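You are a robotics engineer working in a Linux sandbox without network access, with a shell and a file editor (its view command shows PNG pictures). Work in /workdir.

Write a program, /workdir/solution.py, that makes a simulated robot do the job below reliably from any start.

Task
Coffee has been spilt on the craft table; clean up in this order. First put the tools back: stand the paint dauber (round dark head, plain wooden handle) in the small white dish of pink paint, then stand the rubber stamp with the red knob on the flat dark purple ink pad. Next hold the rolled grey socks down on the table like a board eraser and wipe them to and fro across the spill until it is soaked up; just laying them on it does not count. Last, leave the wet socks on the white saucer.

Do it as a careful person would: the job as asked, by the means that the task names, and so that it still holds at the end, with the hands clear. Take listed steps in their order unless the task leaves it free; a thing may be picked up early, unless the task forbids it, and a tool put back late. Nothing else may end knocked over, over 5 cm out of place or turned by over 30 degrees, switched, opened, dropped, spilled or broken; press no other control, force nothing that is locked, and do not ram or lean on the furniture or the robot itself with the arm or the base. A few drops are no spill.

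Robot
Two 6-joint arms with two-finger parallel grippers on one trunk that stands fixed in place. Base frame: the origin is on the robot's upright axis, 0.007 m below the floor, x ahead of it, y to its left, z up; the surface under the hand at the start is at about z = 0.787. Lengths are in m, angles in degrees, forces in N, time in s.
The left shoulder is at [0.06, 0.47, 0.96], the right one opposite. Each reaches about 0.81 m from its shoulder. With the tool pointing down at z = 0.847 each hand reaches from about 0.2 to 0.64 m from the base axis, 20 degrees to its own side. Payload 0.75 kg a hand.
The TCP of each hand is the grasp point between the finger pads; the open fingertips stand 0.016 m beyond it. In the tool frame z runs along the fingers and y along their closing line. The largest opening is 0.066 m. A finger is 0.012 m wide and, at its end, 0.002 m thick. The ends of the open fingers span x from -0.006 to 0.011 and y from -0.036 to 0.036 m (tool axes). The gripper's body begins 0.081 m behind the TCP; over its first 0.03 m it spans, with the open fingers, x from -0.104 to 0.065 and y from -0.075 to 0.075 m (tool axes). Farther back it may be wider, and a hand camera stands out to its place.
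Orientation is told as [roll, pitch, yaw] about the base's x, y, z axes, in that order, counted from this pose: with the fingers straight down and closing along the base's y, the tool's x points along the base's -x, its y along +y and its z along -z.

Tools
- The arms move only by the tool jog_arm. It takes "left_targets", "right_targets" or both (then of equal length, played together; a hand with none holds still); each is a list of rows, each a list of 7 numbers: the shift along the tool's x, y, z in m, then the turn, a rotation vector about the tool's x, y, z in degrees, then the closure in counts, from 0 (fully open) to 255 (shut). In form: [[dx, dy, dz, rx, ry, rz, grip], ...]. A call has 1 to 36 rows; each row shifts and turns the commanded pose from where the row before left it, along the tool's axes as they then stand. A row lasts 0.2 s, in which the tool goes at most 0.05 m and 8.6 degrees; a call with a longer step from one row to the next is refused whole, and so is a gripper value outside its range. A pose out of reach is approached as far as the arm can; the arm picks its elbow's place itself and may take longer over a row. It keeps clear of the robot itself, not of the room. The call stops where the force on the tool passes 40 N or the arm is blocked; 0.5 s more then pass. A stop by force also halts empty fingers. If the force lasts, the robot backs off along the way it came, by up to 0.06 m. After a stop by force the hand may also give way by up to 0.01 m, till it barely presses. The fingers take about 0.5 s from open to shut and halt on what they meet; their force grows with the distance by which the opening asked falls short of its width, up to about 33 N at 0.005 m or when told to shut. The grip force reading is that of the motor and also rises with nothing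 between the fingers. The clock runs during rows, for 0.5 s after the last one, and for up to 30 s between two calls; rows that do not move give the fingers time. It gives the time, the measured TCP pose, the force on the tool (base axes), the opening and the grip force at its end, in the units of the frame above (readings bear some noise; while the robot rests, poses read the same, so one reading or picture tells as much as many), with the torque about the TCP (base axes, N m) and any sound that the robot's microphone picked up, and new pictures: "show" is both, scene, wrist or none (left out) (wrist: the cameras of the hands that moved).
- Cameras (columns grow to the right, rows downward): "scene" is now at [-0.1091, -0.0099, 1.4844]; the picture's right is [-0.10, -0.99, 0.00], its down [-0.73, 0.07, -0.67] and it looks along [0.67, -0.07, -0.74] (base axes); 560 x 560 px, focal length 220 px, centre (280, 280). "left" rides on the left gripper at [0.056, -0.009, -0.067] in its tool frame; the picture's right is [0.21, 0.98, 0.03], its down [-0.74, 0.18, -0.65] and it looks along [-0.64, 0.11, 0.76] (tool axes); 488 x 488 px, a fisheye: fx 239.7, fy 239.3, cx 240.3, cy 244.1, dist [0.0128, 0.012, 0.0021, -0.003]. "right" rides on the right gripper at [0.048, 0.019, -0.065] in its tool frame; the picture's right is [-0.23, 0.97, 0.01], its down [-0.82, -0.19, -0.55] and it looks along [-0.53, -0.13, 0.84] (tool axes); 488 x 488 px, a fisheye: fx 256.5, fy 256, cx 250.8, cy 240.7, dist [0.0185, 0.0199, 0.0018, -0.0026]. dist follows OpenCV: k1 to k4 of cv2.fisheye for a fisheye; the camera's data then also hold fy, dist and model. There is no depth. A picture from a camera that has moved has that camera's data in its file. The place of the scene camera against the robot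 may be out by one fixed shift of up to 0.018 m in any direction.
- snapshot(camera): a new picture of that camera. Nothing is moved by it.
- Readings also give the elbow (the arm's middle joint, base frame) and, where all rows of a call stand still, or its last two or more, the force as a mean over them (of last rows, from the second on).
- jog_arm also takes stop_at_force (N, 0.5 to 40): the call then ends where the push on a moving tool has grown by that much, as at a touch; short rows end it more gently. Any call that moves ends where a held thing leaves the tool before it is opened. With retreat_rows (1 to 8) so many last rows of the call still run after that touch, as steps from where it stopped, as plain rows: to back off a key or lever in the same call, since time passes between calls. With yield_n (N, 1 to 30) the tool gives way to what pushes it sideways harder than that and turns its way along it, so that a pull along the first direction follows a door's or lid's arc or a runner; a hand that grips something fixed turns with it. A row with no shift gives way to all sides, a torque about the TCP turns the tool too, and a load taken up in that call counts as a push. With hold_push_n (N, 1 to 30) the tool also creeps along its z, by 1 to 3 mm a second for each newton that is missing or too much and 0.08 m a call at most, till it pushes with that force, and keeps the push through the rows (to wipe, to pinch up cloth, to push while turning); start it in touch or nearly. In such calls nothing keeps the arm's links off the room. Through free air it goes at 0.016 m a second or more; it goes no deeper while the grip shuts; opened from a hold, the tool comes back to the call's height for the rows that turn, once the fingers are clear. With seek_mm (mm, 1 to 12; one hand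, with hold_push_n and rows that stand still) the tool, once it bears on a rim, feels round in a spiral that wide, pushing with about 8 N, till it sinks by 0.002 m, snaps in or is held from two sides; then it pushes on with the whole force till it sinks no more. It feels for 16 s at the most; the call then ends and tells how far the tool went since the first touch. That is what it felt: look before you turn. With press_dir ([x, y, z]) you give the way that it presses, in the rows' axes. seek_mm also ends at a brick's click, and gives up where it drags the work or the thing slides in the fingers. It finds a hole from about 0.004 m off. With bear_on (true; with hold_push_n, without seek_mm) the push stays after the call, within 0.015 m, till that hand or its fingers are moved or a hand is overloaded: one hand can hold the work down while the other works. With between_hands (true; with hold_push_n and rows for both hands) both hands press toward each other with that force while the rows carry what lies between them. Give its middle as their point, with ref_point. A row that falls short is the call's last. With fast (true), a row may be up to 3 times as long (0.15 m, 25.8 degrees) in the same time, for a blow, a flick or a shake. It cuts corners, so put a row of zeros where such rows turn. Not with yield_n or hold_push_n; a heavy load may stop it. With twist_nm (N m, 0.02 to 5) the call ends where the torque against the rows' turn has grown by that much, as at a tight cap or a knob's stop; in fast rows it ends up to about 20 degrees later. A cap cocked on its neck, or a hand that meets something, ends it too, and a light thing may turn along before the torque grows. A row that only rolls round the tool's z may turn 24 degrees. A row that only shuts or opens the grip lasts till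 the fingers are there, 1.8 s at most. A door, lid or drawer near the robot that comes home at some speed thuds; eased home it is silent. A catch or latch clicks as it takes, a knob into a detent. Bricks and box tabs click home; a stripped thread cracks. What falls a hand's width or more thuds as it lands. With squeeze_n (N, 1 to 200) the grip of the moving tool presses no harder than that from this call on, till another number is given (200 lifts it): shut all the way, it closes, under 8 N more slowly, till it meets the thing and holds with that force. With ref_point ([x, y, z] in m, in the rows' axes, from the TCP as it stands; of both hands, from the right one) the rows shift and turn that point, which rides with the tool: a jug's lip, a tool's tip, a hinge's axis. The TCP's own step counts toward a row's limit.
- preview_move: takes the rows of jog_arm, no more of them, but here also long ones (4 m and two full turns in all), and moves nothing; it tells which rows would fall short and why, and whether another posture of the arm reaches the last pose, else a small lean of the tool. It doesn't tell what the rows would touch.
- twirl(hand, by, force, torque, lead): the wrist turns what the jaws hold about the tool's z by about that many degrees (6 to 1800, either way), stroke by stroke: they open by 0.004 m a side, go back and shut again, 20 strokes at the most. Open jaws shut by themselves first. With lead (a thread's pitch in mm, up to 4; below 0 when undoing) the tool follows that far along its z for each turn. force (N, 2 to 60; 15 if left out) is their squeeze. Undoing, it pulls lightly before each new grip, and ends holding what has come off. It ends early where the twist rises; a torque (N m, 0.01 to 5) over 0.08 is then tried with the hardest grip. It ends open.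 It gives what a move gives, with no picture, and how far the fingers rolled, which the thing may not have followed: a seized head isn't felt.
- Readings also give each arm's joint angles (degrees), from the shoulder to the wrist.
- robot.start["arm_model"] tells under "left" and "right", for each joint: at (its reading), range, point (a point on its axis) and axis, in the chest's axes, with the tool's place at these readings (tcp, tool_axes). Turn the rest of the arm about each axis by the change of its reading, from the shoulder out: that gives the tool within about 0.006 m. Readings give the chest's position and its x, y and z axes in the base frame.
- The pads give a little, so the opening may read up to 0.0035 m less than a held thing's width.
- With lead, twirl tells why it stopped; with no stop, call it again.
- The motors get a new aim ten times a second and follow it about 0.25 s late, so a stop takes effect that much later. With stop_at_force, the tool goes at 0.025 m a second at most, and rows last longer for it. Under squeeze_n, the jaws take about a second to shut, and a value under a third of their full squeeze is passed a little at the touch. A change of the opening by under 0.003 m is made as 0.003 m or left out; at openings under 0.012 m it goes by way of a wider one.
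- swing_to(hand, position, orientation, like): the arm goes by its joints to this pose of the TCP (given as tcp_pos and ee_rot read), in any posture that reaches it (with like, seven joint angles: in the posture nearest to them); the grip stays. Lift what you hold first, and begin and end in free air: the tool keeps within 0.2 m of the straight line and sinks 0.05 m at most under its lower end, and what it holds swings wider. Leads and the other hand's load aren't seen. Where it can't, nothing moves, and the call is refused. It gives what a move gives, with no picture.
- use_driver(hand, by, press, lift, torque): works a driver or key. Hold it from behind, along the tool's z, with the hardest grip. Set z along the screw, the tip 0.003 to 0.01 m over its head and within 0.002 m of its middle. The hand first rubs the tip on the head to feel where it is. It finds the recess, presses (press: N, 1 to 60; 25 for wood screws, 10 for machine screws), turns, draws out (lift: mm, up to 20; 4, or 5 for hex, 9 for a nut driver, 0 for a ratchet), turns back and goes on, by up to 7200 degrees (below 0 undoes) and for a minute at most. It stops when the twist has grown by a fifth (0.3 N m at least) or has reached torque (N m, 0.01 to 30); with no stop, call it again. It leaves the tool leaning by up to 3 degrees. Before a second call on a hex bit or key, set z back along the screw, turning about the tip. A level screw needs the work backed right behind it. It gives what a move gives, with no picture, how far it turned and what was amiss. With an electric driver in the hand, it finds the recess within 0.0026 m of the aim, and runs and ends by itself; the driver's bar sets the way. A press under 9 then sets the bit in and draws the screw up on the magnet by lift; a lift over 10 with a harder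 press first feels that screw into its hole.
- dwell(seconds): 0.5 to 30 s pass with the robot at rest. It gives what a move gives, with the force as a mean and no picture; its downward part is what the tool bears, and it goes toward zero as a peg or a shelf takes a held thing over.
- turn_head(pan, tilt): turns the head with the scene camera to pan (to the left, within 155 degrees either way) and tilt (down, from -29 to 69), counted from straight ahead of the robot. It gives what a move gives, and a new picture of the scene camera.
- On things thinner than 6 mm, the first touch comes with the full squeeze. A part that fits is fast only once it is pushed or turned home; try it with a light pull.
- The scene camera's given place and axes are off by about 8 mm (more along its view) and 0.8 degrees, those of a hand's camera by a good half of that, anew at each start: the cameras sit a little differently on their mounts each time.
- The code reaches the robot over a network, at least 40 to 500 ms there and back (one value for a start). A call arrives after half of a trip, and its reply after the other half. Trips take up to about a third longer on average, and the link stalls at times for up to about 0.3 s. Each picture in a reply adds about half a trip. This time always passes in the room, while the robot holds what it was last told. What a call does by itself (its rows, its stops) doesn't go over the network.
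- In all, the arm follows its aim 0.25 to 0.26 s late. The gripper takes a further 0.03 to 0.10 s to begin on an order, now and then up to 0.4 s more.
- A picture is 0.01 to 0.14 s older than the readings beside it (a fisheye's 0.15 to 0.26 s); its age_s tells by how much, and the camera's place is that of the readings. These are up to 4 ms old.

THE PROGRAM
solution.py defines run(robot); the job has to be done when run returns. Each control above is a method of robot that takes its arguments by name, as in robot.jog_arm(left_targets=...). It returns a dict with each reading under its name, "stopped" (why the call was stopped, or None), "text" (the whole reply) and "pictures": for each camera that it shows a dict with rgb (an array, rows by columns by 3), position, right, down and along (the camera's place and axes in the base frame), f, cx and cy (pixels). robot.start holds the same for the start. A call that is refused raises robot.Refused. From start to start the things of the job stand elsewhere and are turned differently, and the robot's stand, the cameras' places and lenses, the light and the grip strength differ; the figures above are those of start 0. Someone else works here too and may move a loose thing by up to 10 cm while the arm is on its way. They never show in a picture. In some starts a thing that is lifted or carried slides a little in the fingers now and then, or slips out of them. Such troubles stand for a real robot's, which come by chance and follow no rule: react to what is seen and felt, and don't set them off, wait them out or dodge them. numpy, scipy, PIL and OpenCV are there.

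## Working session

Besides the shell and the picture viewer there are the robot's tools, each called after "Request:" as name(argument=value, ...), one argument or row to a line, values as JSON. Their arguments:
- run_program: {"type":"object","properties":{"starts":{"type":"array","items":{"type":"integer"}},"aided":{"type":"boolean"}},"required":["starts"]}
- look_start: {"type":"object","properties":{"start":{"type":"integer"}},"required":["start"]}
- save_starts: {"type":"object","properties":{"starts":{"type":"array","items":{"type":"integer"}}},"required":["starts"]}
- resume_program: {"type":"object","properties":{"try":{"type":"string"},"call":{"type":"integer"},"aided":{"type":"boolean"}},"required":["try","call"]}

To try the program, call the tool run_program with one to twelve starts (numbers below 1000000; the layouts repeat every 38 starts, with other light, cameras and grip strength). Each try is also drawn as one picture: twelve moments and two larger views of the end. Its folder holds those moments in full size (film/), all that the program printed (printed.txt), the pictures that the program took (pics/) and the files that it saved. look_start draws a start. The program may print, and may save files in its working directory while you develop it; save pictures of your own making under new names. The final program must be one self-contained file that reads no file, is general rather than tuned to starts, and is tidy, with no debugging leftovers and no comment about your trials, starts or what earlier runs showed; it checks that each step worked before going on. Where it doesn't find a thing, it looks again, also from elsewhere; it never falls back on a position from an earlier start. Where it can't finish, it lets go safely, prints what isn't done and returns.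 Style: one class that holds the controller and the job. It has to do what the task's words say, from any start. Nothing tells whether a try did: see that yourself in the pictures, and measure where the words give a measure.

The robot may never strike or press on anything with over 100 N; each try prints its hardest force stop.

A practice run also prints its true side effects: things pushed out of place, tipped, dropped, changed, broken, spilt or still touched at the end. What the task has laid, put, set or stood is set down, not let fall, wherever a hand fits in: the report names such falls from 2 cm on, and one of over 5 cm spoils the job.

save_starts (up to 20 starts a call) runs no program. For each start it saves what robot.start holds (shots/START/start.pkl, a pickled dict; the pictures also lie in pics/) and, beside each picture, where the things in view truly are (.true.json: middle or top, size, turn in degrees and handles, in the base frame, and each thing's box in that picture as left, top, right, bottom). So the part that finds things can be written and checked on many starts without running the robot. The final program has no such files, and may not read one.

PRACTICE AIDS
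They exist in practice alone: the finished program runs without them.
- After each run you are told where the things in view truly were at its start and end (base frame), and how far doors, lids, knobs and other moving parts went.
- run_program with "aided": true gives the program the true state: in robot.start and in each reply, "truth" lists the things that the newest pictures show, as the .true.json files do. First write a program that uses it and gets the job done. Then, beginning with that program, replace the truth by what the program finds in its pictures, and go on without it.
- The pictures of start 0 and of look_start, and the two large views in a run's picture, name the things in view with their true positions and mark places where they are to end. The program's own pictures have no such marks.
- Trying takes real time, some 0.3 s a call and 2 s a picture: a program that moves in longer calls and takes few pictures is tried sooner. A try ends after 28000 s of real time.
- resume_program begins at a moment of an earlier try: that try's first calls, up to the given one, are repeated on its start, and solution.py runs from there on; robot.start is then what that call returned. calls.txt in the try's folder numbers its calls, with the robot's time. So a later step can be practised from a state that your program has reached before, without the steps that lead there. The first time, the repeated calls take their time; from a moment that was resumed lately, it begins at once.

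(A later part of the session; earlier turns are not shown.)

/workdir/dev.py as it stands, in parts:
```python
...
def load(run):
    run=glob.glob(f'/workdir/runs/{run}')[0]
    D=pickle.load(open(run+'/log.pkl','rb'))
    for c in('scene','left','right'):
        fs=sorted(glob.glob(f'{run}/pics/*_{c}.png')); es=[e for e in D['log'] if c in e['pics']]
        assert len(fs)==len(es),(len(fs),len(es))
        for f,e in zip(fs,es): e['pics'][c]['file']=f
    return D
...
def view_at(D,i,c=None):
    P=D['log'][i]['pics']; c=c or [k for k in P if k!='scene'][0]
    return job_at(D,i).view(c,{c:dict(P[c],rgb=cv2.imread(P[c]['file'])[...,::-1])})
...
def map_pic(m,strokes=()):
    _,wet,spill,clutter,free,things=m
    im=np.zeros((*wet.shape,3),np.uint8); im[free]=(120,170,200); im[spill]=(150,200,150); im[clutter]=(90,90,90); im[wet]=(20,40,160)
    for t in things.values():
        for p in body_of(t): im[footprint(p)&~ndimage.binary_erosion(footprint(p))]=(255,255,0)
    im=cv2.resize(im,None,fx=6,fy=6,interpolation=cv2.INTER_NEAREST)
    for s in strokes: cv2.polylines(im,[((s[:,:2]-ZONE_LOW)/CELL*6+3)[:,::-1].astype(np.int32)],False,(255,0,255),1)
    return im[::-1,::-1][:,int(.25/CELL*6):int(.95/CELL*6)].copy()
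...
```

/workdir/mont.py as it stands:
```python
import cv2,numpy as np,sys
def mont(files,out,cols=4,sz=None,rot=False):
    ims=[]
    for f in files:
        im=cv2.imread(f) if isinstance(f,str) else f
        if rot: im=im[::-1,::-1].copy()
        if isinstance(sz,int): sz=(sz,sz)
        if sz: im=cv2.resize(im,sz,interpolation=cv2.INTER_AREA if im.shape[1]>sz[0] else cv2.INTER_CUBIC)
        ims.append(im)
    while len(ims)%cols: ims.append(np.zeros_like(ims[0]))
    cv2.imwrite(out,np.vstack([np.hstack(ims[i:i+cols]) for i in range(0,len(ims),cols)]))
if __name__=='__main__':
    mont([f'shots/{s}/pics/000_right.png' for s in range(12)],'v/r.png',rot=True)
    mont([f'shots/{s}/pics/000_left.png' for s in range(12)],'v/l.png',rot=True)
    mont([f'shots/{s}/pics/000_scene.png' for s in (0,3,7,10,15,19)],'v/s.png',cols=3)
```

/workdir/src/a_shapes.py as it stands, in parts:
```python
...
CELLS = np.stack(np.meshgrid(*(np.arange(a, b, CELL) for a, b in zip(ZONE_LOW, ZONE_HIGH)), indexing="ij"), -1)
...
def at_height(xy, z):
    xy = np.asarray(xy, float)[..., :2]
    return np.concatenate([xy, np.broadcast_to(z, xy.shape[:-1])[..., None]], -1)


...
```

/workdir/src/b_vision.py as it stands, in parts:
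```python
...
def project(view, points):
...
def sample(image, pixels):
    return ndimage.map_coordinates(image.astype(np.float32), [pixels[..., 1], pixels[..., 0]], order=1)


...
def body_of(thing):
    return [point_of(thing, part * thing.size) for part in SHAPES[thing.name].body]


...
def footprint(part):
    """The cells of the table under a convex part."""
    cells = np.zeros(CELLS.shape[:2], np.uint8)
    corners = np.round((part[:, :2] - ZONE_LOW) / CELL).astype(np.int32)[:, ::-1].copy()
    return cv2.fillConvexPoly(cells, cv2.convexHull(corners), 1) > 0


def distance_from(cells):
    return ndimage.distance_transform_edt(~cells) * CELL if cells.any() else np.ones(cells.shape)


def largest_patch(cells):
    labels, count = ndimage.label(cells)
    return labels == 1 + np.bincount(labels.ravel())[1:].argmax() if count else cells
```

View /workdir/v/a.png

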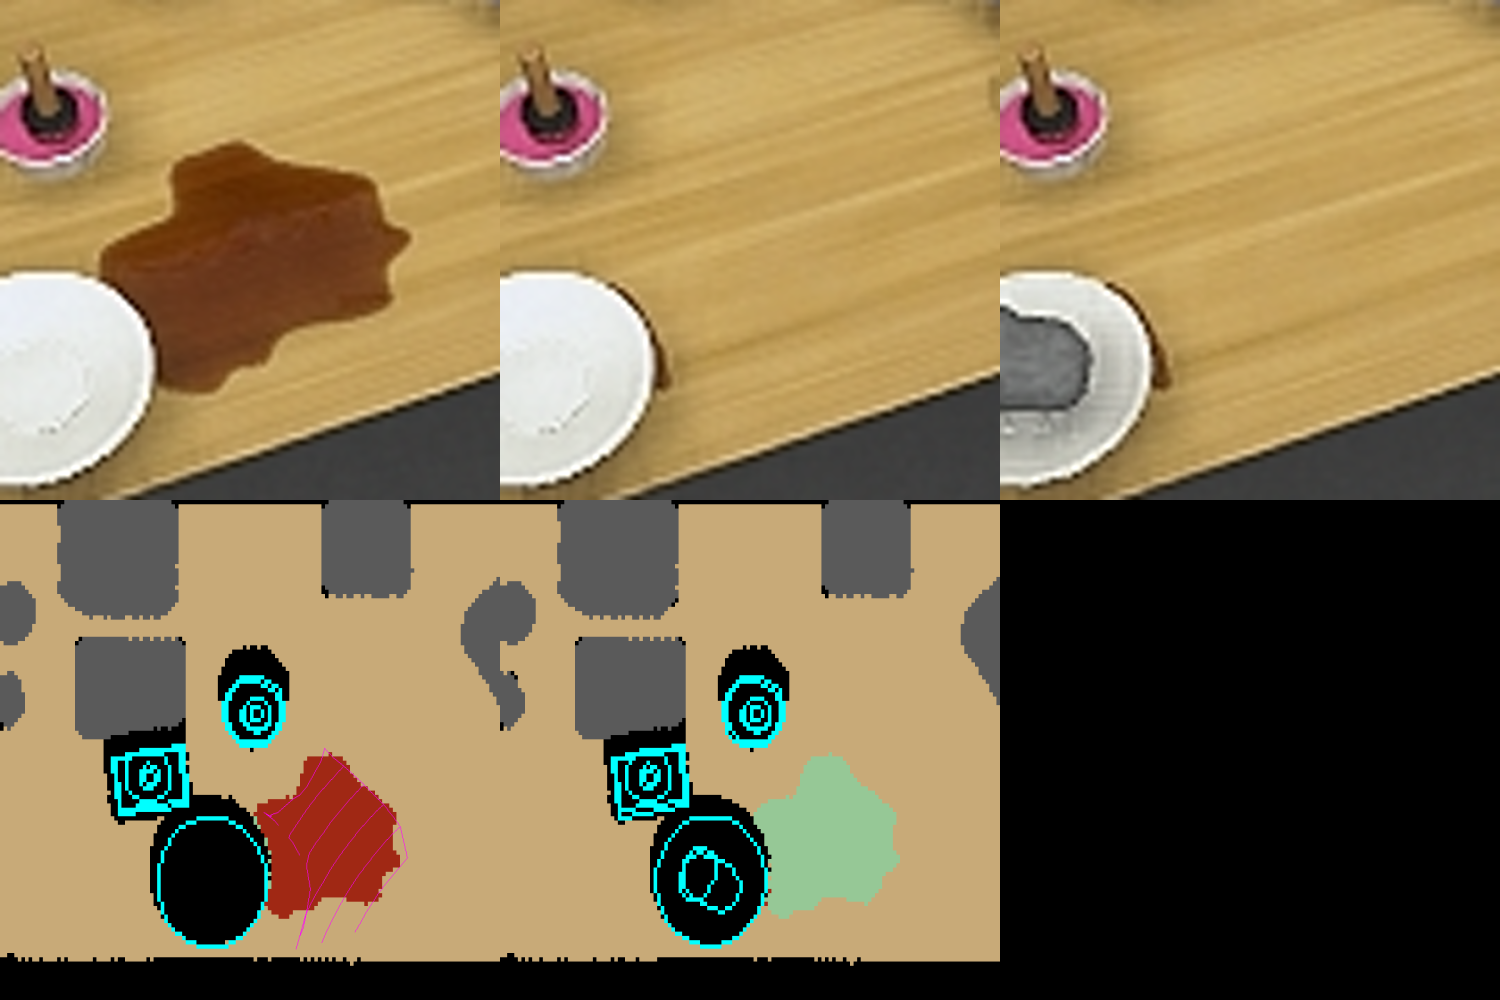

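```bash
cd /workdir; ls shots; python - <<'E'
from dev import *
D=load('019_start118')
for k,v in D['log'][-1]['truth'].items(): print(k, {a:b for a,b in v.items() if a in('centre','size','yaw','foot_top_z')})
print(D['log'][0]['truth'].get('saucer'))
E
```

```text
0
1
10
11
12
13
14
15
16
17
18
19
2
3
38
39
4
40
41
42
43
44
45
46
47
48
49
5
50
51
52
53
54
55
56
57
6
7
76
77
78
79
8
80
81
82
83
84
85
86
87
88
89
9
90
91
92
93
94
95
paint dauber {'centre': [0.491, -0.008, 0.821], 'size': [0.04, 0.04, 0.085], 'yaw': -174.0, 'foot_top_z': [0.778, 0.865]}
dish of pink paint {'centre': [0.494, -0.004, 0.786], 'size': [0.084, 0.082, 0.025], 'yaw': 6.0, 'foot_top_z': [0.774, 0.799]}
rubber stamp {'centre': [0.421, 0.14, 0.825], 'size': [0.054, 0.032, 0.072], 'yaw': -150.0, 'foot_top_z': [0.789, 0.861]}
ink pad {'centre': [0.417, 0.139, 0.781], 'size': [0.1, 0.07, 0.015], 'yaw': 98.0, 'foot_top_z': [0.774, 0.789]}
rolled socks {'centre': [0.298, 0.054, 0.811], 'size': [0.056, 0.08, 0.05], 'yaw': 153.0, 'foot_top_z': [0.785, 0.836]}
saucer {'centre': [0.3, 0.054, 0.784], 'size': [0.152, 0.149, 0.02], 'yaw': -109.0, 'foot_top_z': [0.774, 0.794]}
label maker print button {'centre': [0.469, -0.385, 0.813]}
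label maker m key {'centre': [0.487, -0.402, 0.813]}
label maker n key {'centre': [0.502, -0.391, 0.813]}
label maker l key {'centre': [0.478, -0.435, 0.813]}
label maker k key {'centre': [0.493, -0.424, 0.813]}
label maker b key {'centre': [0.516, -0.38, 0.813]}
label maker j key {'centre': [0.507, -0.413, 0.813]}
label maker clear button {'centre': [0.533, -0.338, 0.813]}
label maker v key {'centre': [0.531, -0.369, 0.813]}
label maker p key {'centre': [0.484, -0.457, 0.813]}
label maker o key {'centre': [0.498, -0.446, 0.813]}
label maker i key {'centre': [0.512, -0.435, 0.813]}
label maker u key {'centre': [0.527, -0.425, 0.813]}
plywood door sign {'centre': [0.337, 0.597, 0.78], 'size': [0.15, 0.1, 0.012], 'yaw': -90.0, 'foot_top_z': [0.774, 0.786]}
label maker c key {'centre': [0.545, -0.359, 0.813]}
label maker x key {'centre': [0.56, -0.348, 0.813]}
label maker z key {'centre': [0.574, -0.337, 0.813]}
label maker f key {'centre': [0.55, -0.381, 0.813]}
label maker g key {'centre': [0.536, -0.392, 0.813]}
label maker d key {'centre': [0.565, -0.37, 0.813]}
ticket in a laminating pouch {'centre': [0.338, 0.772, 0.774], 'size': [0.11, 0.15, 0.001], 'yaw': -90.0, 'foot_top_z': [0.774, 0.775]}
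laminator mode dial {'centre': [0.78, 0.07, 0.868]}
photo printer power switch {'centre': [0.789, -0.088, 0.866]}
laminator inlet roller {'centre': [0.758, 0.175, 0.812]}
coaster with a transfer {'centre': [0.497, 0.661, 0.776], 'size': [0.095, 0.095, 0.004], 'yaw': -94.0, 'foot_top_z': [0.774, 0.778]}
laminator {'centre': [0.785, 0.175, 0.816], 'size': [0.3, 0.39, 0.085], 'yaw': -90.0, 'foot_top_z': [0.774, 0.859]}
photo printer paper cassette {'centre': [0.798, -0.15, 0.785]}
badge blank with its print {'centre': [0.6, 0.327, 0.776], 'size': [0.058, 0.058, 0.005], 'yaw': 60.0, 'foot_top_z': [0.774, 0.779]}
photo printer print button {'centre': [0.788, -0.205, 0.863]}
label maker h key {'centre': [0.522, -0.402, 0.813]}
label maker y key {'centre': [0.541, -0.414, 0.813]}
heat press heat dial {'centre': [0.619, 0.611, 0.828]}
label maker e key {'centre': [0.585, -0.382, 0.813]}
badge press ram {'centre': [0.736, 0.455, 0.898]}
{'name': 'saucer', 'centre': [0.299, 0.053, 0.784], 'size': [0.152, 0.149, 0.02], 'yaw': -110.0, 'tilt': 0, 'foot_top_z': [0.774, 0.794]}
```

```bash
cd /workdir && cat src/c_arms.py; cat t25.py
```

```text
# ---------------------------------------------------------------- the arms
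# A pose is (x, y, z, heading, tilt): the TCP, and the way and the angle by which the fingertips lean from straight down.

SIDES = {"right": -1, "left": 1}
SHOULDERS = {hand: np.array([0.06, 0.47 * side, 0.96]) for hand, side in SIDES.items()}
UPPER_ARM, FOREARM, HAND = 0.3059, 0.3, 0.1997
PLANNED_STRETCH, LONGEST_STRETCH = 0.582, 0.596
STAND_EDGE, STAND_TOP = 0.185, 0.835
DOWN = np.diag([-1.0, 1.0, -1.0])
RISE = np.array([0.0, 0.0, 1.0, 0.0, 0.0])
PINCH, TIP_PINCH = np.array([0.0015, 0.0, -0.006]), np.array([0.002, 0.0, 0.005])
LEAST_TILT, MOST_TILT, MOST_WRIST_BEND, SELF_RIGHTING = -52, 65, 122, 12
# Waist, shoulder and elbow, in degrees: how far each trails its command when it moves, and how far it sags.
FRICTION, SAG = np.array([0.08, 1.1, 0.42]), np.array([0.0, 0.7, 0.2])
NARROW_PLAY = 0.012
NEVER = 1000.0
CLIMB = 0.01
LANE_PITCH, WIPE_STRIDE = 0.04, 0.016
# Aiming this far under the table presses with about 8 N and pushes the hand outward by the second figure.
WIPE_PRESS, WIPE_SPLAY = 0.007, 0.005


def other_hand(hand):
    return "left" if hand == "right" else "right"


def nearer_hand(place):
    return "left" if place[1] > 0 else "right"


def tool_axes(pose):
    return turn("yz", np.stack([-pose[..., 4], pose[..., 3]], -1)) @ DOWN


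def wrist_of(hand, pose):
    return pose[..., :3] - HAND * tool_axes(pose)[..., 2] - SHOULDERS[hand]


def arm_angles(hand, pose):
    """Waist, shoulder (from upright) and elbow (from straight), in degrees."""
    wrist = wrist_of(hand, pose)
    stretch = np.clip(length(wrist), 0.1, LONGEST_STRETCH)
    elbow = np.arccos((stretch ** 2 - UPPER_ARM ** 2 - FOREARM ** 2) / (2 * UPPER_ARM * FOREARM))
    shoulder = np.arctan2(length(wrist[..., :2]), wrist[..., 2])
    shoulder = shoulder - np.arctan2(FOREARM * np.sin(elbow), UPPER_ARM + FOREARM * np.cos(elbow))
    return np.stack([bearing(wrist), np.degrees(shoulder), np.degrees(elbow)], -1)


def forearm_axes(angles):
    return turn("ZY", np.stack([angles[..., 0], angles[..., 1] + angles[..., 2]], -1))


def with_lead(hand, pose, lead):
    """The TCP and the tool's axes when waist, shoulder and elbow are turned further by `lead`."""
    angles = arm_angles(hand, pose)
    forearm = forearm_axes(angles + lead)
    tool = forearm @ forearm_axes(angles).T @ tool_axes(pose)
    upper_arm = turn("ZY", (angles + lead)[:2])
    return SHOULDERS[hand] + UPPER_ARM * upper_arm[:, 2] + FOREARM * forearm[:, 2] + HAND * tool[:, 2], tool


def glide(hand, start, end, shares, bulge=0.0):
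    """Poses at the given shares of the way from start to end, which goes round the shoulder."""
    ends = []
    for pose in (start, end):
        wrist = wrist_of(hand, pose)
        ends.append(np.array([bearing(wrist), length(wrist[:2]), *pose[2:]]))
    poses = ends[0] + shares[:, None] * (ends[1] - ends[0])
    radius = poses[:, 1] + bulge * np.sin(np.pi * shares)
    wrists = SHOULDERS[hand] + radius[:, None] * turn("z", poses[:, 0])[..., 0]
    poses[:, :2] = (wrists + HAND * tool_axes(poses)[..., 2])[:, :2]
    return poses


def eased(hand, start, end, stride, bulge=0.0):
    """One pose a row from start to end, at `stride` metres a row on average, setting off and arriving gently."""
    way = length(np.diff(glide(hand, start, end, np.linspace(0, 1, 12), bulge)[:, :3], axis=0)).sum()
    rows = int(max(way / stride, np.abs(end[3:] - start[3:]).max() / 5)) + 2
    return glide(hand, start, end, 0.5 - 0.5 * np.cos(np.linspace(0, np.pi, rows + 1)[1:]), bulge)


def grip_poses(name, feet, headings, tilts):
    """The poses that hold a thing standing at `feet`; the three arguments broadcast."""
    poses = np.stack(np.broadcast_arrays(*np.moveaxis(feet, -1, 0), headings, tilts), -1).astype(float)
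    poses[..., :3] += SHAPES[name].grip_height * UP - tool_axes(poses) @ PINCH
    return poses


def handle_pinch(tilt):
    """A thin round handle squirts off the fingertips' edge, so it goes through their middle or else well clear of them."""
    at_tips = (FINGER[0, 2] - PINCH[2]) * np.tan(np.radians(tilt))
    return PINCH + (0.002 - at_tips if at_tips < 0.009 else max(0.015 - at_tips, 0), 0, 0)


def grip_on(thing, heading, tilt):
    """The pose that takes hold of a thing as it stands or lies; a heading nearly along a lying tool is made exact."""
    height, pinch = SHAPES[thing.name].grip_height, handle_pinch(tilt) if thing.name == "dauber" else PINCH
    if has_fallen(thing):
        askew = wrap(bearing(thing.axes[:, 2]) - heading, 180)
        heading, height, pinch = heading + askew * (abs(askew) < 20), height + 0.003, TIP_PINCH
    pose = np.r_[point_of(thing, height * UP), heading, tilt]
    pose[:3] -= tool_axes(pose) @ pinch
    return pose


def upright_tilt(thing, tool):
    """The hand's tilt at which a thing that is gripped with these tool axes stands upright, and its lean if that is too much."""
    up = thing.axes[:, 2] @ tool
    wanted = np.degrees(np.arctan2(-up[0], -up[2]))
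    tilt = np.clip(wanted, LEAST_TILT, MOST_TILT)
    return tilt, max(abs(wanted - tilt), np.degrees(abs(up[1])) - 8)


def drawn_back(poses, rise):
    """Poses higher by `rise` and a little back along the fingers, from where the hand's camera sees the work."""
    poses = poses + rise * RISE
    poses[..., :2] -= 0.8 * rise * tool_axes(poses)[..., :2, 2]
    return poses


def lookout(hand, place, beyond=-0.02):
    """A pose high over the table from which the hand's camera looks down on a place, the steeper the more `beyond` it."""
    outward = place[:2] - SHOULDERS[hand][:2]
    reach = np.clip(length(outward) + beyond, 0.25, 0.57)
    return np.r_[SHOULDERS[hand][:2] + reach * unit(outward), ROUGH_TABLE_Z + 0.16, bearing(outward), 8]


def hand_points(poses, opening):
    """Points on the two fingers, the camera and the gripper's body, eight for each."""
    finger = np.linspace([[-3, 2, 16], [8, 3, 16]], [[-24, 8, -55], [20, 32, -55]], 4).reshape(-1, 3) / 1000
    finger += (0, opening / 2, 0)
    camera = block(18, 32, -95, -55) + (0.055, 0, 0)
    body = np.array([(x, side * y, -81) for x, y in ((-104, 30), (-40, 75), (0, 75), (40, 75)) for side in (1, -1)]) / 1000
    local = np.array([finger, finger * (1, -1, 1), camera, body])
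    return poses[..., None, None, :3] + np.einsum("...ij,gpj->...gpi", tool_axes(poses), local)


def arm_parts(hand, elbow, tcp, tool):
    """Convex parts that enclose an arm."""
    joints = [SHOULDERS[hand] - 0.1 * UP, SHOULDERS[hand], np.array(elbow), tcp - HAND * tool[:, 2]]
    ball = lathe((15, -32), (35, 0), (15, 32), sides=10)
    gripper = [np.vstack([block(10, 38, 0, 16), block(32, 75, -140, -60)]), block(88, 28, -150, -65) - (0.016, 0, 0)]
    return [np.vstack([a + ball, b + ball]) for a, b in zip(joints, joints[1:])] + [tcp + part @ tool.T for part in gripper]


def wrist_bend(hand, poses):
    """The fingers' direction in the forearm's axes; the wrist locks up where its first part comes near zero."""
    return np.einsum("...ji,...j->...i", forearm_axes(arm_angles(hand, poses)), tool_axes(poses)[..., 2])


def within_wrist_range(hand, pose):
    """The pose, with less tilt if the wrist cannot bend back that far."""
    while wrist_bend(hand, pose)[2] < np.cos(np.radians(MOST_WRIST_BEND)) and abs(pose[4]) > 1:
        pose = pose * (1, 1, 1, 1, 0.98)
    return pose


def strain(hand, poses):
    """How awkward poses are for an arm; NEVER where it cannot take them."""
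    wrist, fingers = wrist_of(hand, poses), wrist_bend(hand, poses)
    stretch, twist = length(wrist), np.abs(poses[..., 3] - bearing(wrist))
    unfit = (stretch > PLANNED_STRETCH) | (stretch < 0.17) | (fingers[..., 0] < 0.15) | (fingers[..., 2] < -0.5) | (twist > 140)
    return NEVER * unfit + ramp(stretch, 0.54, PLANNED_STRETCH) ** 2 + ramp(fingers[..., 0], 0.35, 0.15) + (twist / 150) ** 2


def grip_costs(hand, poses, room, shift, opening=2 * OPEN_HALF):
    """What it costs to come down to poses with the hand open: the arm's strain and nearness to other things."""
    stages = np.array([poses, drawn_back(poses, 0.03)])
    clearance = lookup(room, hand_points(stages, opening) - shift).min((0, -1))
    crowding = (2 * ramp(clearance, 0.03, 0) ** 2 + 10 * ramp(clearance, 0.006, 0)).sum(-1)
    tilt = poses[..., 4]
    leaning = 0.5 * ((tilt - 15) / 25) ** 2 + 3 * ramp(tilt, 40, 55)
    return strain(hand, poses) + crowding + leaning


def edge_risk(places):
    """From 0 to 1: how near places are to the table's front edge, over which a dropped thing may roll."""
    return ramp(places[..., 0], STAND_EDGE + 0.24, STAND_EDGE + 0.1)


def in_strides(line):
    """A line with its long steps divided."""
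    steps = (np.linspace(a, b, int(0.8 * length(b - a) / WIPE_STRIDE) + 2)[1:] for a, b in zip(line, line[1:]))
    return np.vstack([line[0], *steps])


def wiping_lanes(wet, pivot):
    """A line over wet points in steps of one row: to and fro along arcs about the pivot, from the inside out."""
    radii, angles = length(wet - pivot), bearing(wet - pivot)
    spread = max(np.ptp(radii) / 2 - 0.012, 0)
    line = []
    for radius in (radii.min() + radii.max()) / 2 + np.linspace(-spread, spread, int(np.ceil(2 * spread / LANE_PITCH)) + 1):
        covered = angles[np.abs(radii - radius) <= max(0.03, np.abs(radii - radius).min())]
        half = max(np.radians(np.ptp(covered)) * radius / 2 + 0.01, 0.04)
        steps = np.linspace(-half, half, int(2 * half / WIPE_STRIDE) + 2)
        arc = pivot + radius * turn("z", (covered.min() + covered.max()) / 2 + np.degrees(steps / radius))[:, :2, 0]
        line += [*arc, *arc[::-1]]
    return in_strides(line)
from dev import *
ims=[]
for run in sorted(glob.glob(f'runs/{sys.argv[1]}*')):
    D=load(run[5:]); m=[m for m in D['maps'] if len(m)>2][-1]
    im=crop(D,m[0],np.r_[CELLS[m[2]].mean(0)+(0,.1),.78],85); cv2.putText(im,run[5:],(5,25),0,.8,(0,0,0),2); ims.append(im)
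mont(ims,'v/a.png',4,350)
```

```bash
cd /workdir && cat > t36.py <<'E'
from dev import *
import re
seen={}
for run in sorted(glob.glob('runs/01[2-9]*')):
    s=int(run.split('start')[1])
    try: D=pickle.load(open(run+'/log.pkl','rb'))
    except Exception: continue
    full=[x for x in D['maps'] if len(x)>2]
    if not full: continue
    m=max(full,key=lambda m:m[1].sum())
    seen[s%38]=(run,m)
ims=[]
for k in sorted(seen):
    run,m=seen[k]
    d={n:distance_from(footprint(np.vstack(body_of(t))))[m[2]] for n,t in m[5].items() if n in('saucer','dish','pad')}
    print(k,run,m[2].sum(),{n:(round(v.min()*1000),int((v<0.02).sum())) for n,v in d.items()})
    im=map_pic(m); cv2.putText(im,f'{k} {run[5:]}',(5,45),0,1.6,(255,255,255),3); ims.append(im)
mont(ims,'v/a.png',7,220)
E
python t36.py
```

```text
0 runs/017_start0 1148 {'dish': (32, 0), 'pad': (90, 0), 'saucer': (111, 0)}
1 runs/019_start115 1116 {'dish': (25, 0), 'pad': (67, 0), 'saucer': (150, 0)}
2 runs/018_start116 1121 {'dish': (22, 0), 'pad': (103, 0), 'saucer': (78, 0)}
3 runs/015_start3 1053 {'dish': (42, 0), 'pad': (82, 0), 'saucer': (34, 0)}
4 runs/019_start118 1034 {'dish': (53, 0), 'pad': (96, 0), 'saucer': (5, 51)}
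5 runs/017_start5 987 {'dish': (49, 0), 'pad': (76, 0), 'saucer': (155, 0)}
6 runs/017_start44 1103 {'dish': (49, 0), 'pad': (67, 0), 'saucer': (129, 0)}
7 runs/018_start121 1092 {'dish': (32, 0), 'pad': (93, 0), 'saucer': (128, 0)}
8 runs/019_start122 1147 {'dish': (14, 9), 'pad': (106, 0), 'saucer': (84, 0)}
9 runs/013_start9 1032 {'dish': (32, 0), 'pad': (90, 0), 'saucer': (177, 0)}
10 runs/013_start86 1049 {'dish': (28, 0), 'pad': (92, 0), 'saucer': (135, 0)}
11 runs/018_start125 1093 {'dish': (49, 0), 'pad': (103, 0), 'saucer': (38, 0)}
12 runs/019_start126 1099 {'dish': (43, 0), 'pad': (90, 0), 'saucer': (106, 0)}
13 runs/019_start51 1071 {'dish': (53, 0), 'pad': (95, 0), 'saucer': (32, 0)}
14 runs/018_start128 1074 {'dish': (51, 0), 'pad': (84, 0), 'saucer': (120, 0)}
15 runs/019_start53 1077 {'dish': (57, 0), 'pad': (34, 0), 'saucer': (212, 0)}
16 runs/018_start130 1146 {'dish': (21, 0), 'pad': (105, 0), 'saucer': (67, 0)}
17 runs/018_start131 1127 {'dish': (67, 0), 'pad': (105, 0), 'saucer': (51, 0)}
18 runs/012_start56 1072 {'dish': (28, 0), 'pad': (110, 0), 'saucer': (102, 0)}
19 runs/012_start95 1206 {'dish': (60, 0), 'pad': (190, 0), 'saucer': (10, 9)}
20 runs/018_start134 1092 {'dish': (0, 55), 'pad': (118, 0), 'saucer': (83, 0)}
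21 runs/016_start21 1122 {'dish': (79, 0), 'pad': (82, 0), 'saucer': (101, 0)}
22 runs/016_start22 1036 {'dish': (81, 0), 'pad': (165, 0), 'saucer': (5, 31)}
23 runs/016_start23 1031 {'dish': (36, 0), 'pad': (74, 0), 'saucer': (65, 0)}
24 runs/016_start24 1095 {'dish': (16, 3), 'pad': (76, 0), 'saucer': (93, 0)}
25 runs/016_start25 1033 {'dish': (64, 0), 'pad': (78, 0), 'saucer': (91, 0)}
```

View /workdir/v/a.png

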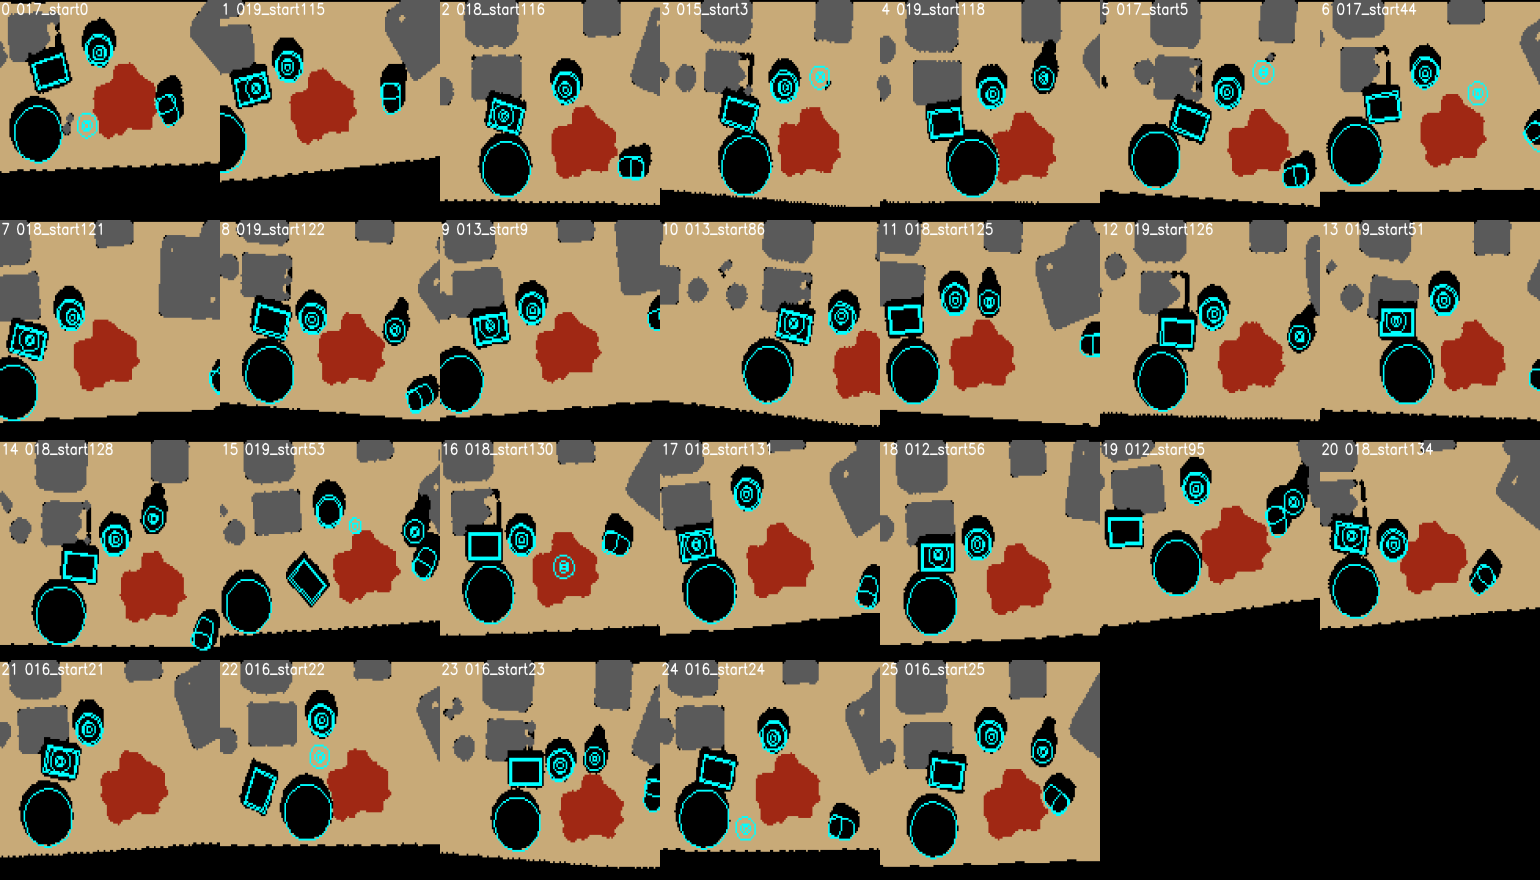

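```bash
cd /workdir && cat > t37.py <<'E'
# share of the spill left at the end, counting what lies hidden under rims (by aligning the outline from an open layout)
from dev import *
from scipy.optimize import minimize
def fine(D,i,c):
    v=view_at(D,i,'scene')
    g=np.stack(np.meshgrid(np.arange(-.16,.16,.001),np.arange(-.16,.16,.001),indexing='ij'),-1)+c
    px=project(v,at_height(g,.78))
    return sample(v.masks['coffee'],px),sample(v.bare*~v.hidden,px),np.stack([sample(v.rgb[...,k],px) for k in(2,1,0)],-1).astype(np.uint8)
def get(run):
    D=load(run); full=[x for x in D['maps'] if len(x)>2]
    m=max(full,key=lambda m:m[1].sum()); c=CELLS[m[2]].mean(0)
    return fine(D,m[0],c),fine(D,full[-1][0],c)
T=ndimage.binary_fill_holes(largest_patch(get('018_start121')[0][0]>.5)).astype(np.float32)
Tb=cv2.GaussianBlur(T,(0,0),2)
def warp(x,T):
    M=cv2.getRotationMatrix2D((160,160),x[0],1+x[1]/100); M[:,2]+=x[2:]
    return cv2.warpAffine(T,M,(320,320))
ims=[]
for pat in sys.argv[1:]:
  for run in sorted(glob.glob(f'runs/{pat}')):
    run=run[5:]
    (c0,b0,_),(c1,b1,im)=get(run)
    r=min((minimize(lambda x:((warp(x,Tb)-c0)**2*(b0>.8)).sum(),[a,0,0,0],method='Powell') for a in(-20,0,20)),key=lambda r:r.fun)
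    W=warp(r.x,T)>.5
    vis=W&(c1>.5); hid=W&(b1<.5)
    print(run,'visible %.1f%% hidden %.1f%%'%(100*vis.sum()/W.sum(),100*hid.sum()/W.sum()))
    im=im.copy(); cv2.drawContours(im,cv2.findContours(W.astype(np.uint8),cv2.RETR_LIST,cv2.CHAIN_APPROX_NONE)[0],-1,(0,255,0),1)
    im=im[::-1,::-1].copy(); cv2.putText(im,run,(5,20),0,.6,(0,0,0),2); ims.append(im)
mont(ims,'v/a.png',4,320)
E
python t37.py 019_start118 018_start118 016_start22 012_start95 018_start134 019_start122 016_start24 016_start20
```

```text
019_start118 visible 1.6% hidden 3.0%
018_start118 visible 94.8% hidden 3.6%
016_start22 visible 0.0% hidden 0.0%
012_start95 visible 0.0% hidden 0.0%
018_start134 visible 0.0% hidden 1.0%
019_start122 visible 0.0% hidden 0.0%
016_start24 visible 0.0% hidden 0.0%
016_start20 visible 0.3% hidden 1.1%
```

View /workdir/v/a.png

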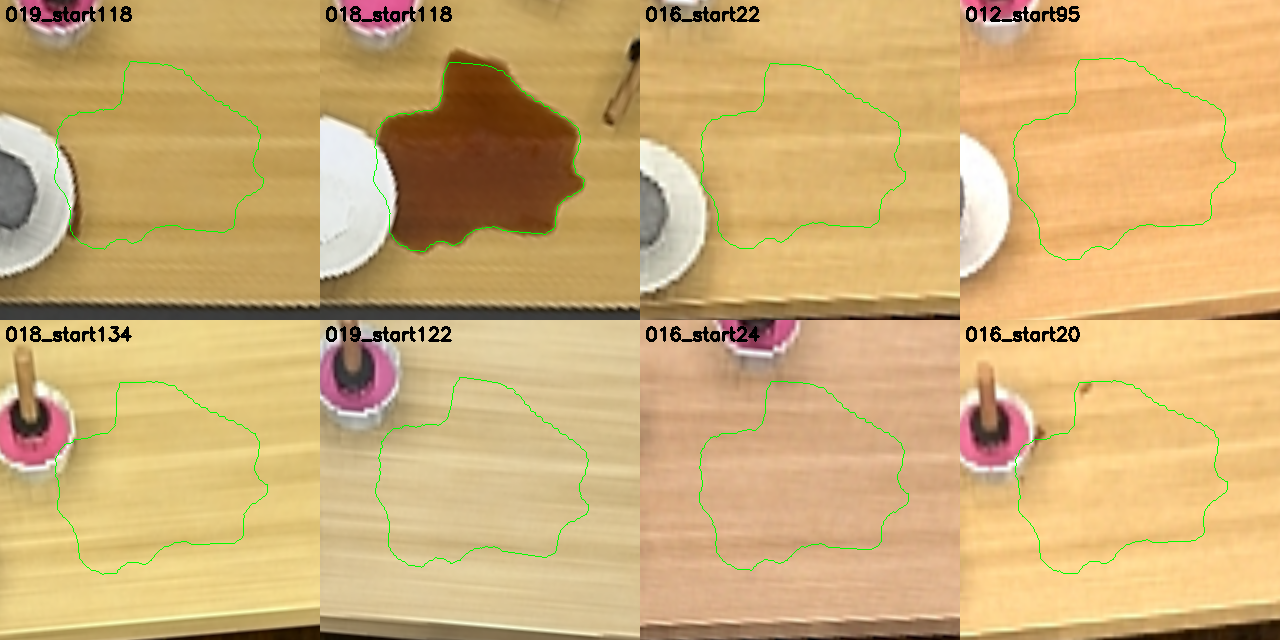

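```bash
cd /workdir && cat t33.py; python t33.py 019_start118 2>&1 | head; python - <<'E'
from dev import *
for run in ['019_start118','016_start22','012_start95']:
    D=load(run); last=None
    for i,e in enumerate(D['log']):
        T=e['truth']
        if 'saucer' in T:
            c=(T['saucer']['centre'],T['saucer']['yaw'])
            if c!=last: print(run,i,c)
            last=c
E
sed -n 105,182p runs/019_start118/trace.txt | cut -c1-150
```

```text
from dev import *
for run in sys.argv[1:]:
    L=load(run)['log']; print(run)
    for n in ('dish','pad','saucer'):
        N=TN[n]
        for i in range(1,len(L)):
            a,b=L[i-1]['truth'].get(N),L[i]['truth'].get(N)
            if a and b and (length(np.subtract(a['centre'],b['centre']))>.0025 or abs(wrap(a['yaw']-b['yaw']))>3): print('  ',n,i,(np.subtract(b['centre'],a['centre'])*1000).round(),wrap(b['yaw']-a['yaw']))
019_start118
019_start118 0 ([0.299, 0.053, 0.784], -110.0)
019_start118 108 ([0.299, 0.053, 0.784], -109.0)
019_start118 109 ([0.3, 0.054, 0.784], -109.0)
016_start22 0 ([0.34, 0.063, 0.783], 87.0)
016_start22 94 ([0.338, 0.066, 0.783], 80.0)
016_start22 95 ([0.337, 0.066, 0.783], 79.0)
016_start22 105 ([0.338, 0.066, 0.783], 79.0)
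016_start22 106 ([0.338, 0.067, 0.785], 79.0)
016_start22 107 ([0.339, 0.067, 0.785], 80.0)
016_start22 108 ([0.339, 0.068, 0.785], 80.0)
016_start22 109 ([0.339, 0.067, 0.783], 80.0)
012_start95 0 ([0.379, 0.085, 0.79], 100.0)
012_start95 97 ([0.379, 0.085, 0.792], 100.0)
012_start95 98 ([0.378, 0.086, 0.795], 99.0)
012_start95 101 ([0.378, 0.086, 0.794], 99.0)
012_start95 102 ([0.378, 0.086, 0.795], 99.0)
012_start95 103 ([0.379, 0.085, 0.79], 99.0)
 #53 t109.1 > wipe
  strokes (arr(124, 5) arr(8, 5) arr(44, 5))
  #54 r to [  0.301  -0.476   0.839 -29.595  10.   ] miss [ 3.3 -0.1  1.3] play [-1. -1. -1.] bias [-0.29  0.5  -0.38] F14 op 0.0405
  #55 r to [ 0.344 -0.223  0.843 41.058  9.376] miss [ 0.4 -5.1 -2.5] play [ 1.  1. -1.] bias [-0.24  0.28  0.12] F12 op 0.0405
  #55 scene dau:there0.98 sta:there0.93 dis:there0.99 pad:there0.98 sau:there0.99
  #55 t115.7 > lower_to_touch right [ 0.344 -0.223  0.805 41.058  9.376]
   #56 r to [ 0.344 -0.223  0.835 41.058  9.376] miss [-0.7  0.5 -0.9] play [ 1.  1. -1.] bias [ 0.24  0.36 -0.45] F13 op 0.0405
   #57 r to [ 0.344 -0.223  0.831 41.058  9.376] miss [-0.4  0.7 -0.6] play [1.  1.  0.9] bias [ 0.24  0.36 -0.45] F7 op 0.0405
   #58 r to [ 0.344 -0.223  0.827 41.058  9.376] miss [-1.   0.5 -1.1] play [1. 1. 1.] bias [ 0.24  0.36 -0.45] F8 op 0.0405
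   #59 r to [ 0.344 -0.223  0.823 41.058  9.376] miss [-0.5  1.  -2.2] play [1. 1. 1.] bias [ 0.24  0.36 -0.45] F6 op 0.0405
   #60 r to [ 0.344 -0.223  0.819 41.058  9.376] miss [-1.1  0.8 -1.7] play [1. 1. 1.] bias [ 0.24  0.36 -0.45] F7 op 0.0405
   #61 r to [ 0.344 -0.223  0.815 41.058  9.376] miss [-1.   0.4 -2.4] play [1. 1. 1.] bias [ 0.24  0.36 -0.45] F7 op 0.0405
   #62 r to [ 0.344 -0.223  0.811 41.058  9.376] miss [-0.8  0.6 -2.1] play [1. 1. 1.] bias [ 0.24  0.36 -0.45] F7 op 0.0405
   #63 r to [ 0.344 -0.223  0.807 41.058  9.376] miss [0.2 1.6 1.7] play [1. 1. 1.] bias [ 0.24  0.36 -0.45] F11 op 0.0405
   #64 r to [ 0.344 -0.223  0.803 41.058  9.376] miss [0.7 1.9 4.7] play [1. 1. 1.] bias [ 0.24  0.36 -0.45] F19 op 0.0405
  #65 r to [ 0.366 -0.204  0.801 41.038  9.376] miss [8.5 0.3 6.3] play [ 0.  1. -1.] bias [ 0.24  0.36 -0.45] F23 op 0.0408
  #66 r to [ 0.366 -0.204  0.8   41.038  9.376] miss [ 2.4 13.   6.5] play [-1.   1.  -0.8] bias [ 0.24  0.36 -0.45] F19 op 0.0408
  #67 r to [ 0.276 -0.086  0.8   60.672  9.376] miss [-2.5 10.2  8.3] play [-1.  1. -1.] bias [ 0.24  0.36 -0.45] F24 op 0.041
  #68 r to [ 0.334 -0.086  0.801 54.481  9.376] miss [11.8  2.7  6.8] play [ 1. -0.  0.] bias [ 0.24  0.36 -0.45] F21 op 0.0408
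  #69 r to [ 0.345 -0.089  0.801 53.179  9.376] miss [-3.1 10.1  6.6] play [-1.  1. -1.] bias [ 0.24  0.36 -0.45] F21 op 0.0408
  #70 r to [ 0.344 -0.076  0.8   54.209  9.376] miss [5.4 3.9 6.4] play [ 1. -1.  1.] bias [ 0.24  0.36 -0.45] F20 op 0.0405
  #71 r to [ 0.35  -0.072  0.84  54.209  9.376] miss [ -0.5   0.2 -10.5] play [ 1. -1. -1.] bias [ 0.24  0.36 -0.45] F10 op 0.0405
  #72 r to [ 0.282 -0.082  0.843 60.233  9.376] miss [ 0.8  1.2 -1.6] play [ 1. -1.  1.] bias [ 0.2  -0.36 -0.81] F17 op 0.0405
  #72 scene dau:hidden sta:there0.94 dis:hidden pad:there0.98 sau:there0.99
  #72 t156.6 > lower_to_touch right [ 0.282 -0.082  0.805 60.233  9.376]
   #73 r to [ 0.282 -0.082  0.835 60.233  9.376] miss [ 0.6  1.6 -0. ] play [1. 1. 1.] bias [ 0.21 -0.64 -0.61] F6 op 0.0405
   #74 r to [ 0.282 -0.082  0.831 60.233  9.376] miss [-0.2  0.9 -0.7] play [1. 1. 1.] bias [ 0.21 -0.64 -0.61] F6 op 0.0405
   #75 r to [ 0.282 -0.082  0.827 60.233  9.376] miss [ 0.   1.8 -0. ] play [1. 1. 1.] bias [ 0.21 -0.64 -0.61] F6 op 0.0405
   #76 r to [ 0.282 -0.082  0.823 60.233  9.376] miss [0.2 2.1 0.4] play [1. 1. 1.] bias [ 0.21 -0.64 -0.61] F6 op 0.0405
   #77 r to [ 0.282 -0.082  0.819 60.233  9.376] miss [-0.2  2.  -0.2] play [1. 1. 1.] bias [ 0.21 -0.64 -0.61] F7 op 0.0405
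   #78 r to [ 0.282 -0.082  0.815 60.233  9.376] miss [0.  2.1 0.1] play [1. 1. 1.] bias [ 0.21 -0.64 -0.61] F7 op 0.0405
   #79 r to [ 0.282 -0.082  0.811 60.233  9.376] miss [ 0.   2.6 -0.2] play [1. 1. 1.] bias [ 0.21 -0.64 -0.61] F6 op 0.0405
   #80 r to [ 0.282 -0.082  0.807 60.233  9.376] miss [0.2 3.1 0.9] play [1. 1. 1.] bias [ 0.21 -0.64 -0.61] F7 op 0.0405
   #81 r to [ 0.282 -0.082  0.803 60.233  9.376] miss [0.9 3.9 4.3] play [1. 1. 1.] bias [ 0.21 -0.64 -0.61] F12 op 0.0405
   #82 r to [ 0.282 -0.082  0.799 60.233  9.376] miss [1.  4.1 8. ] play [1. 1. 1.] bias [ 0.21 -0.64 -0.61] F19 op 0.0405
  #83 r to [ 0.28  -0.086  0.8   60.233  9.376] miss [-1.6  8.3  6.7] play [-1.  1. -1.] bias [ 0.21 -0.64 -0.61] F19 op 0.0408
  #84 r to [ 0.278 -0.078  0.841 60.233  9.376] miss [ 2.1  2.2 -1.7] play [-1. -1. -1.] bias [ 0.21 -0.64 -0.61] F9 op 0.0405
  #85 r to [ 0.383 -0.068  0.843 51.251  9.376] miss [-0.8  2.6  0.7] play [-1.  1. -1.] bias [ 0.28 -1.08 -0.13] F19 op 0.0405
  #85 scene dau:hidden sta:there0.95 dis:hidden pad:there0.99 sau:there0.99
  #85 t172.8 > lower_to_touch right [ 0.383 -0.068  0.805 51.251  9.376]
   #86 r to [ 0.383 -0.068  0.835 51.251  9.376] miss [-1.7 -0.6 -0.2] play [-1.  1.  1.] bias [ 0.09 -1.24  0.25] F5 op 0.0405
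   #87 r to [ 0.383 -0.068  0.831 51.251  9.376] miss [-1.6 -1.3  0.1] play [-1.  1.  1.] bias [ 0.09 -1.24  0.25] F6 op 0.0405
   #88 r to [ 0.383 -0.068  0.827 51.251  9.376] miss [-1.3 -1.5  0.8] play [-1.  1.  1.] bias [ 0.09 -1.24  0.25] F6 op 0.0405
   #89 r to [ 0.383 -0.068  0.823 51.251  9.376] miss [-1.1 -1.5  0.5] play [-1.  1.  1.] bias [ 0.09 -1.24  0.25] F6 op 0.0405
   #90 r to [ 0.383 -0.068  0.819 51.251  9.376] miss [-1.3 -1.8  0.9] play [-1.  1.  1.] bias [ 0.09 -1.24  0.25] F6 op 0.0405
   #91 r to [ 0.383 -0.068  0.815 51.251  9.376] miss [-1.3 -1.6  0.3] play [-1.  1.  1.] bias [ 0.09 -1.24  0.25] F5 op 0.0405
   #92 r to [ 0.383 -0.068  0.811 51.251  9.376] miss [-1.3 -1.7 -0.1] play [-1.  1.  1.] bias [ 0.09 -1.24  0.25] F6 op 0.0405
   #93 r to [ 0.383 -0.068  0.807 51.251  9.376] miss [-1.5 -1.5  0.3] play [-1.  1.  1.] bias [ 0.09 -1.24  0.25] F6 op 0.0405
   #94 r to [ 0.383 -0.068  0.803 51.251  9.376] miss [-0.7 -0.6  4. ] play [-1.  1.  1.] bias [ 0.09 -1.24  0.25] F9 op 0.0405
   #95 r to [ 0.383 -0.068  0.799 51.251  9.376] miss [0.2 0.4 7.6] play [-1.  1.  1.] bias [ 0.09 -1.24  0.25] F11 op 0.0405
  #96 r to [ 0.424 -0.086  0.8   46.592  9.376] miss [ 5.5 -0.7  6.3] play [ 1. -1.  1.] bias [ 0.09 -1.24  0.25] F21 op 0.0405
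  #97 r to [ 0.469 -0.11   0.799 41.378  9.376] miss [-1.3  4.   6.8] play [-1.  1. -1.] bias [ 0.09 -1.24  0.25] F21 op 0.0405
  #97 t192.7 > survey
   #98 r to [ 0.467 -0.106  0.84  41.378  9.376] miss [ 1.  -1.3 -2.6] play [-1. -1. -1.] bias [ 0.09 -1.24  0.25] F9 op 0.0405
   #99 r to [ 0.364 -0.362  0.844 19.501  9.376] miss [0.1 2.1 4. ] play [-1. -1.  1.] bias [ 0.22 -1.37  0.12] F15 op 0.0405
   #100 scene dau:there0.92 sta:there0.93 dis:there0.99 pad:there0.99 sau:there0.99
   wet 2 of 1034
 #100 t198.5 > deliver
  #101 r to [ 0.299  0.052  0.851 63.855  9.376] miss [ 2.7 -2.8 -4.4] play [ 1.  1. -1.] bias [-0.04 -1.02  0.41] F24 op 0.0405
  #101 scene dau:hidden sta:hidden dis:hidden pad:hidden sau:hidden
  #101 t206.1 > lower_to_touch right [ 0.299  0.052  0.813 63.855  9.376]
   #102 r to [ 0.299  0.052  0.843 63.855  9.376] miss [ 0.5 -0.1 -0.8] play [ 1.  1. -1.] bias [ 0.23 -1.   -0.24] F22 op 0.0405
   #103 r to [ 0.299  0.052  0.839 63.855  9.376] miss [-0.1 -0.2 -2.5] play [1. 1. 1.] bias [ 0.23 -1.   -0.24] F4 op 0.0405
   #104 r to [ 0.299  0.052  0.835 63.855  9.376] miss [-0.6 -0.5 -2.4] play [1. 1. 1.] bias [ 0.23 -1.   -0.24] F5 op 0.0405
   #105 r to [ 0.299  0.052  0.831 63.855  9.376] miss [-0.4 -0.2 -1.2] play [1. 1. 1.] bias [ 0.23 -1.   -0.24] F6 op 0.0405
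   #106 r to [ 0.299  0.052  0.827 63.855  9.376] miss [-0.4  0.2 -1.2] play [1. 1. 1.] bias [ 0.23 -1.   -0.24] F6 op 0.0405
   #107 r to [ 0.299  0.052  0.823 63.855  9.376] miss [0.3 1.4 2. ] play [1. 1. 1.] bias [ 0.23 -1.   -0.24] F13 op 0.0405
   #108 r to [ 0.299  0.052  0.819 63.855  9.376] miss [0.3 1.5 5.6] play [1. 1. 1.] bias [ 0.23 -1.   -0.24] F18 op 0.0403
   #109 r to [ 0.299  0.052  0.815 63.855  9.376] miss [1.1 2.3 8.9] play [1. 1. 1.] bias [ 0.23 -1.   -0.24] F19 op 0.0403
  #110 r to [ 0.3    0.055  0.824 63.855  9.376] miss [0.3 0.4 0.2] play [1. 1. 1.] bias [ 0.23 -1.   -0.24] F22 op 0.0405
  #110 t215.1 > let_go
   #110 t215.1 > set_grip right 0
  #112 r to [ 0.295  0.045  0.889 63.855  9.376] miss [ 0.1  2.3 -4.8] play [ 1. -1. -1.] bias [ 0.23 -1.   -0.24] F8 op 0.066
 #112 t218.8 > survey
  #113 r to [ 0.33 -0.47  1.05  0.    0.  ] miss [-2.3  1.   4.6] play [-1. -1.  1.] bias [ 0.17 -1.53  0.07] F14 op 0.066
  #114 scene dau:there0.96 sta:there0.93 soc:there0.95 dis:there1.00 pad:there0.99 sau:there0.98
  wet 2 of 1034
 mounts {'right': array([ 0.003, -0.003,  0.001]), 'left': array([-0.   , -0.002, -0.006])} cpu 16.120236402 time 224.2
```

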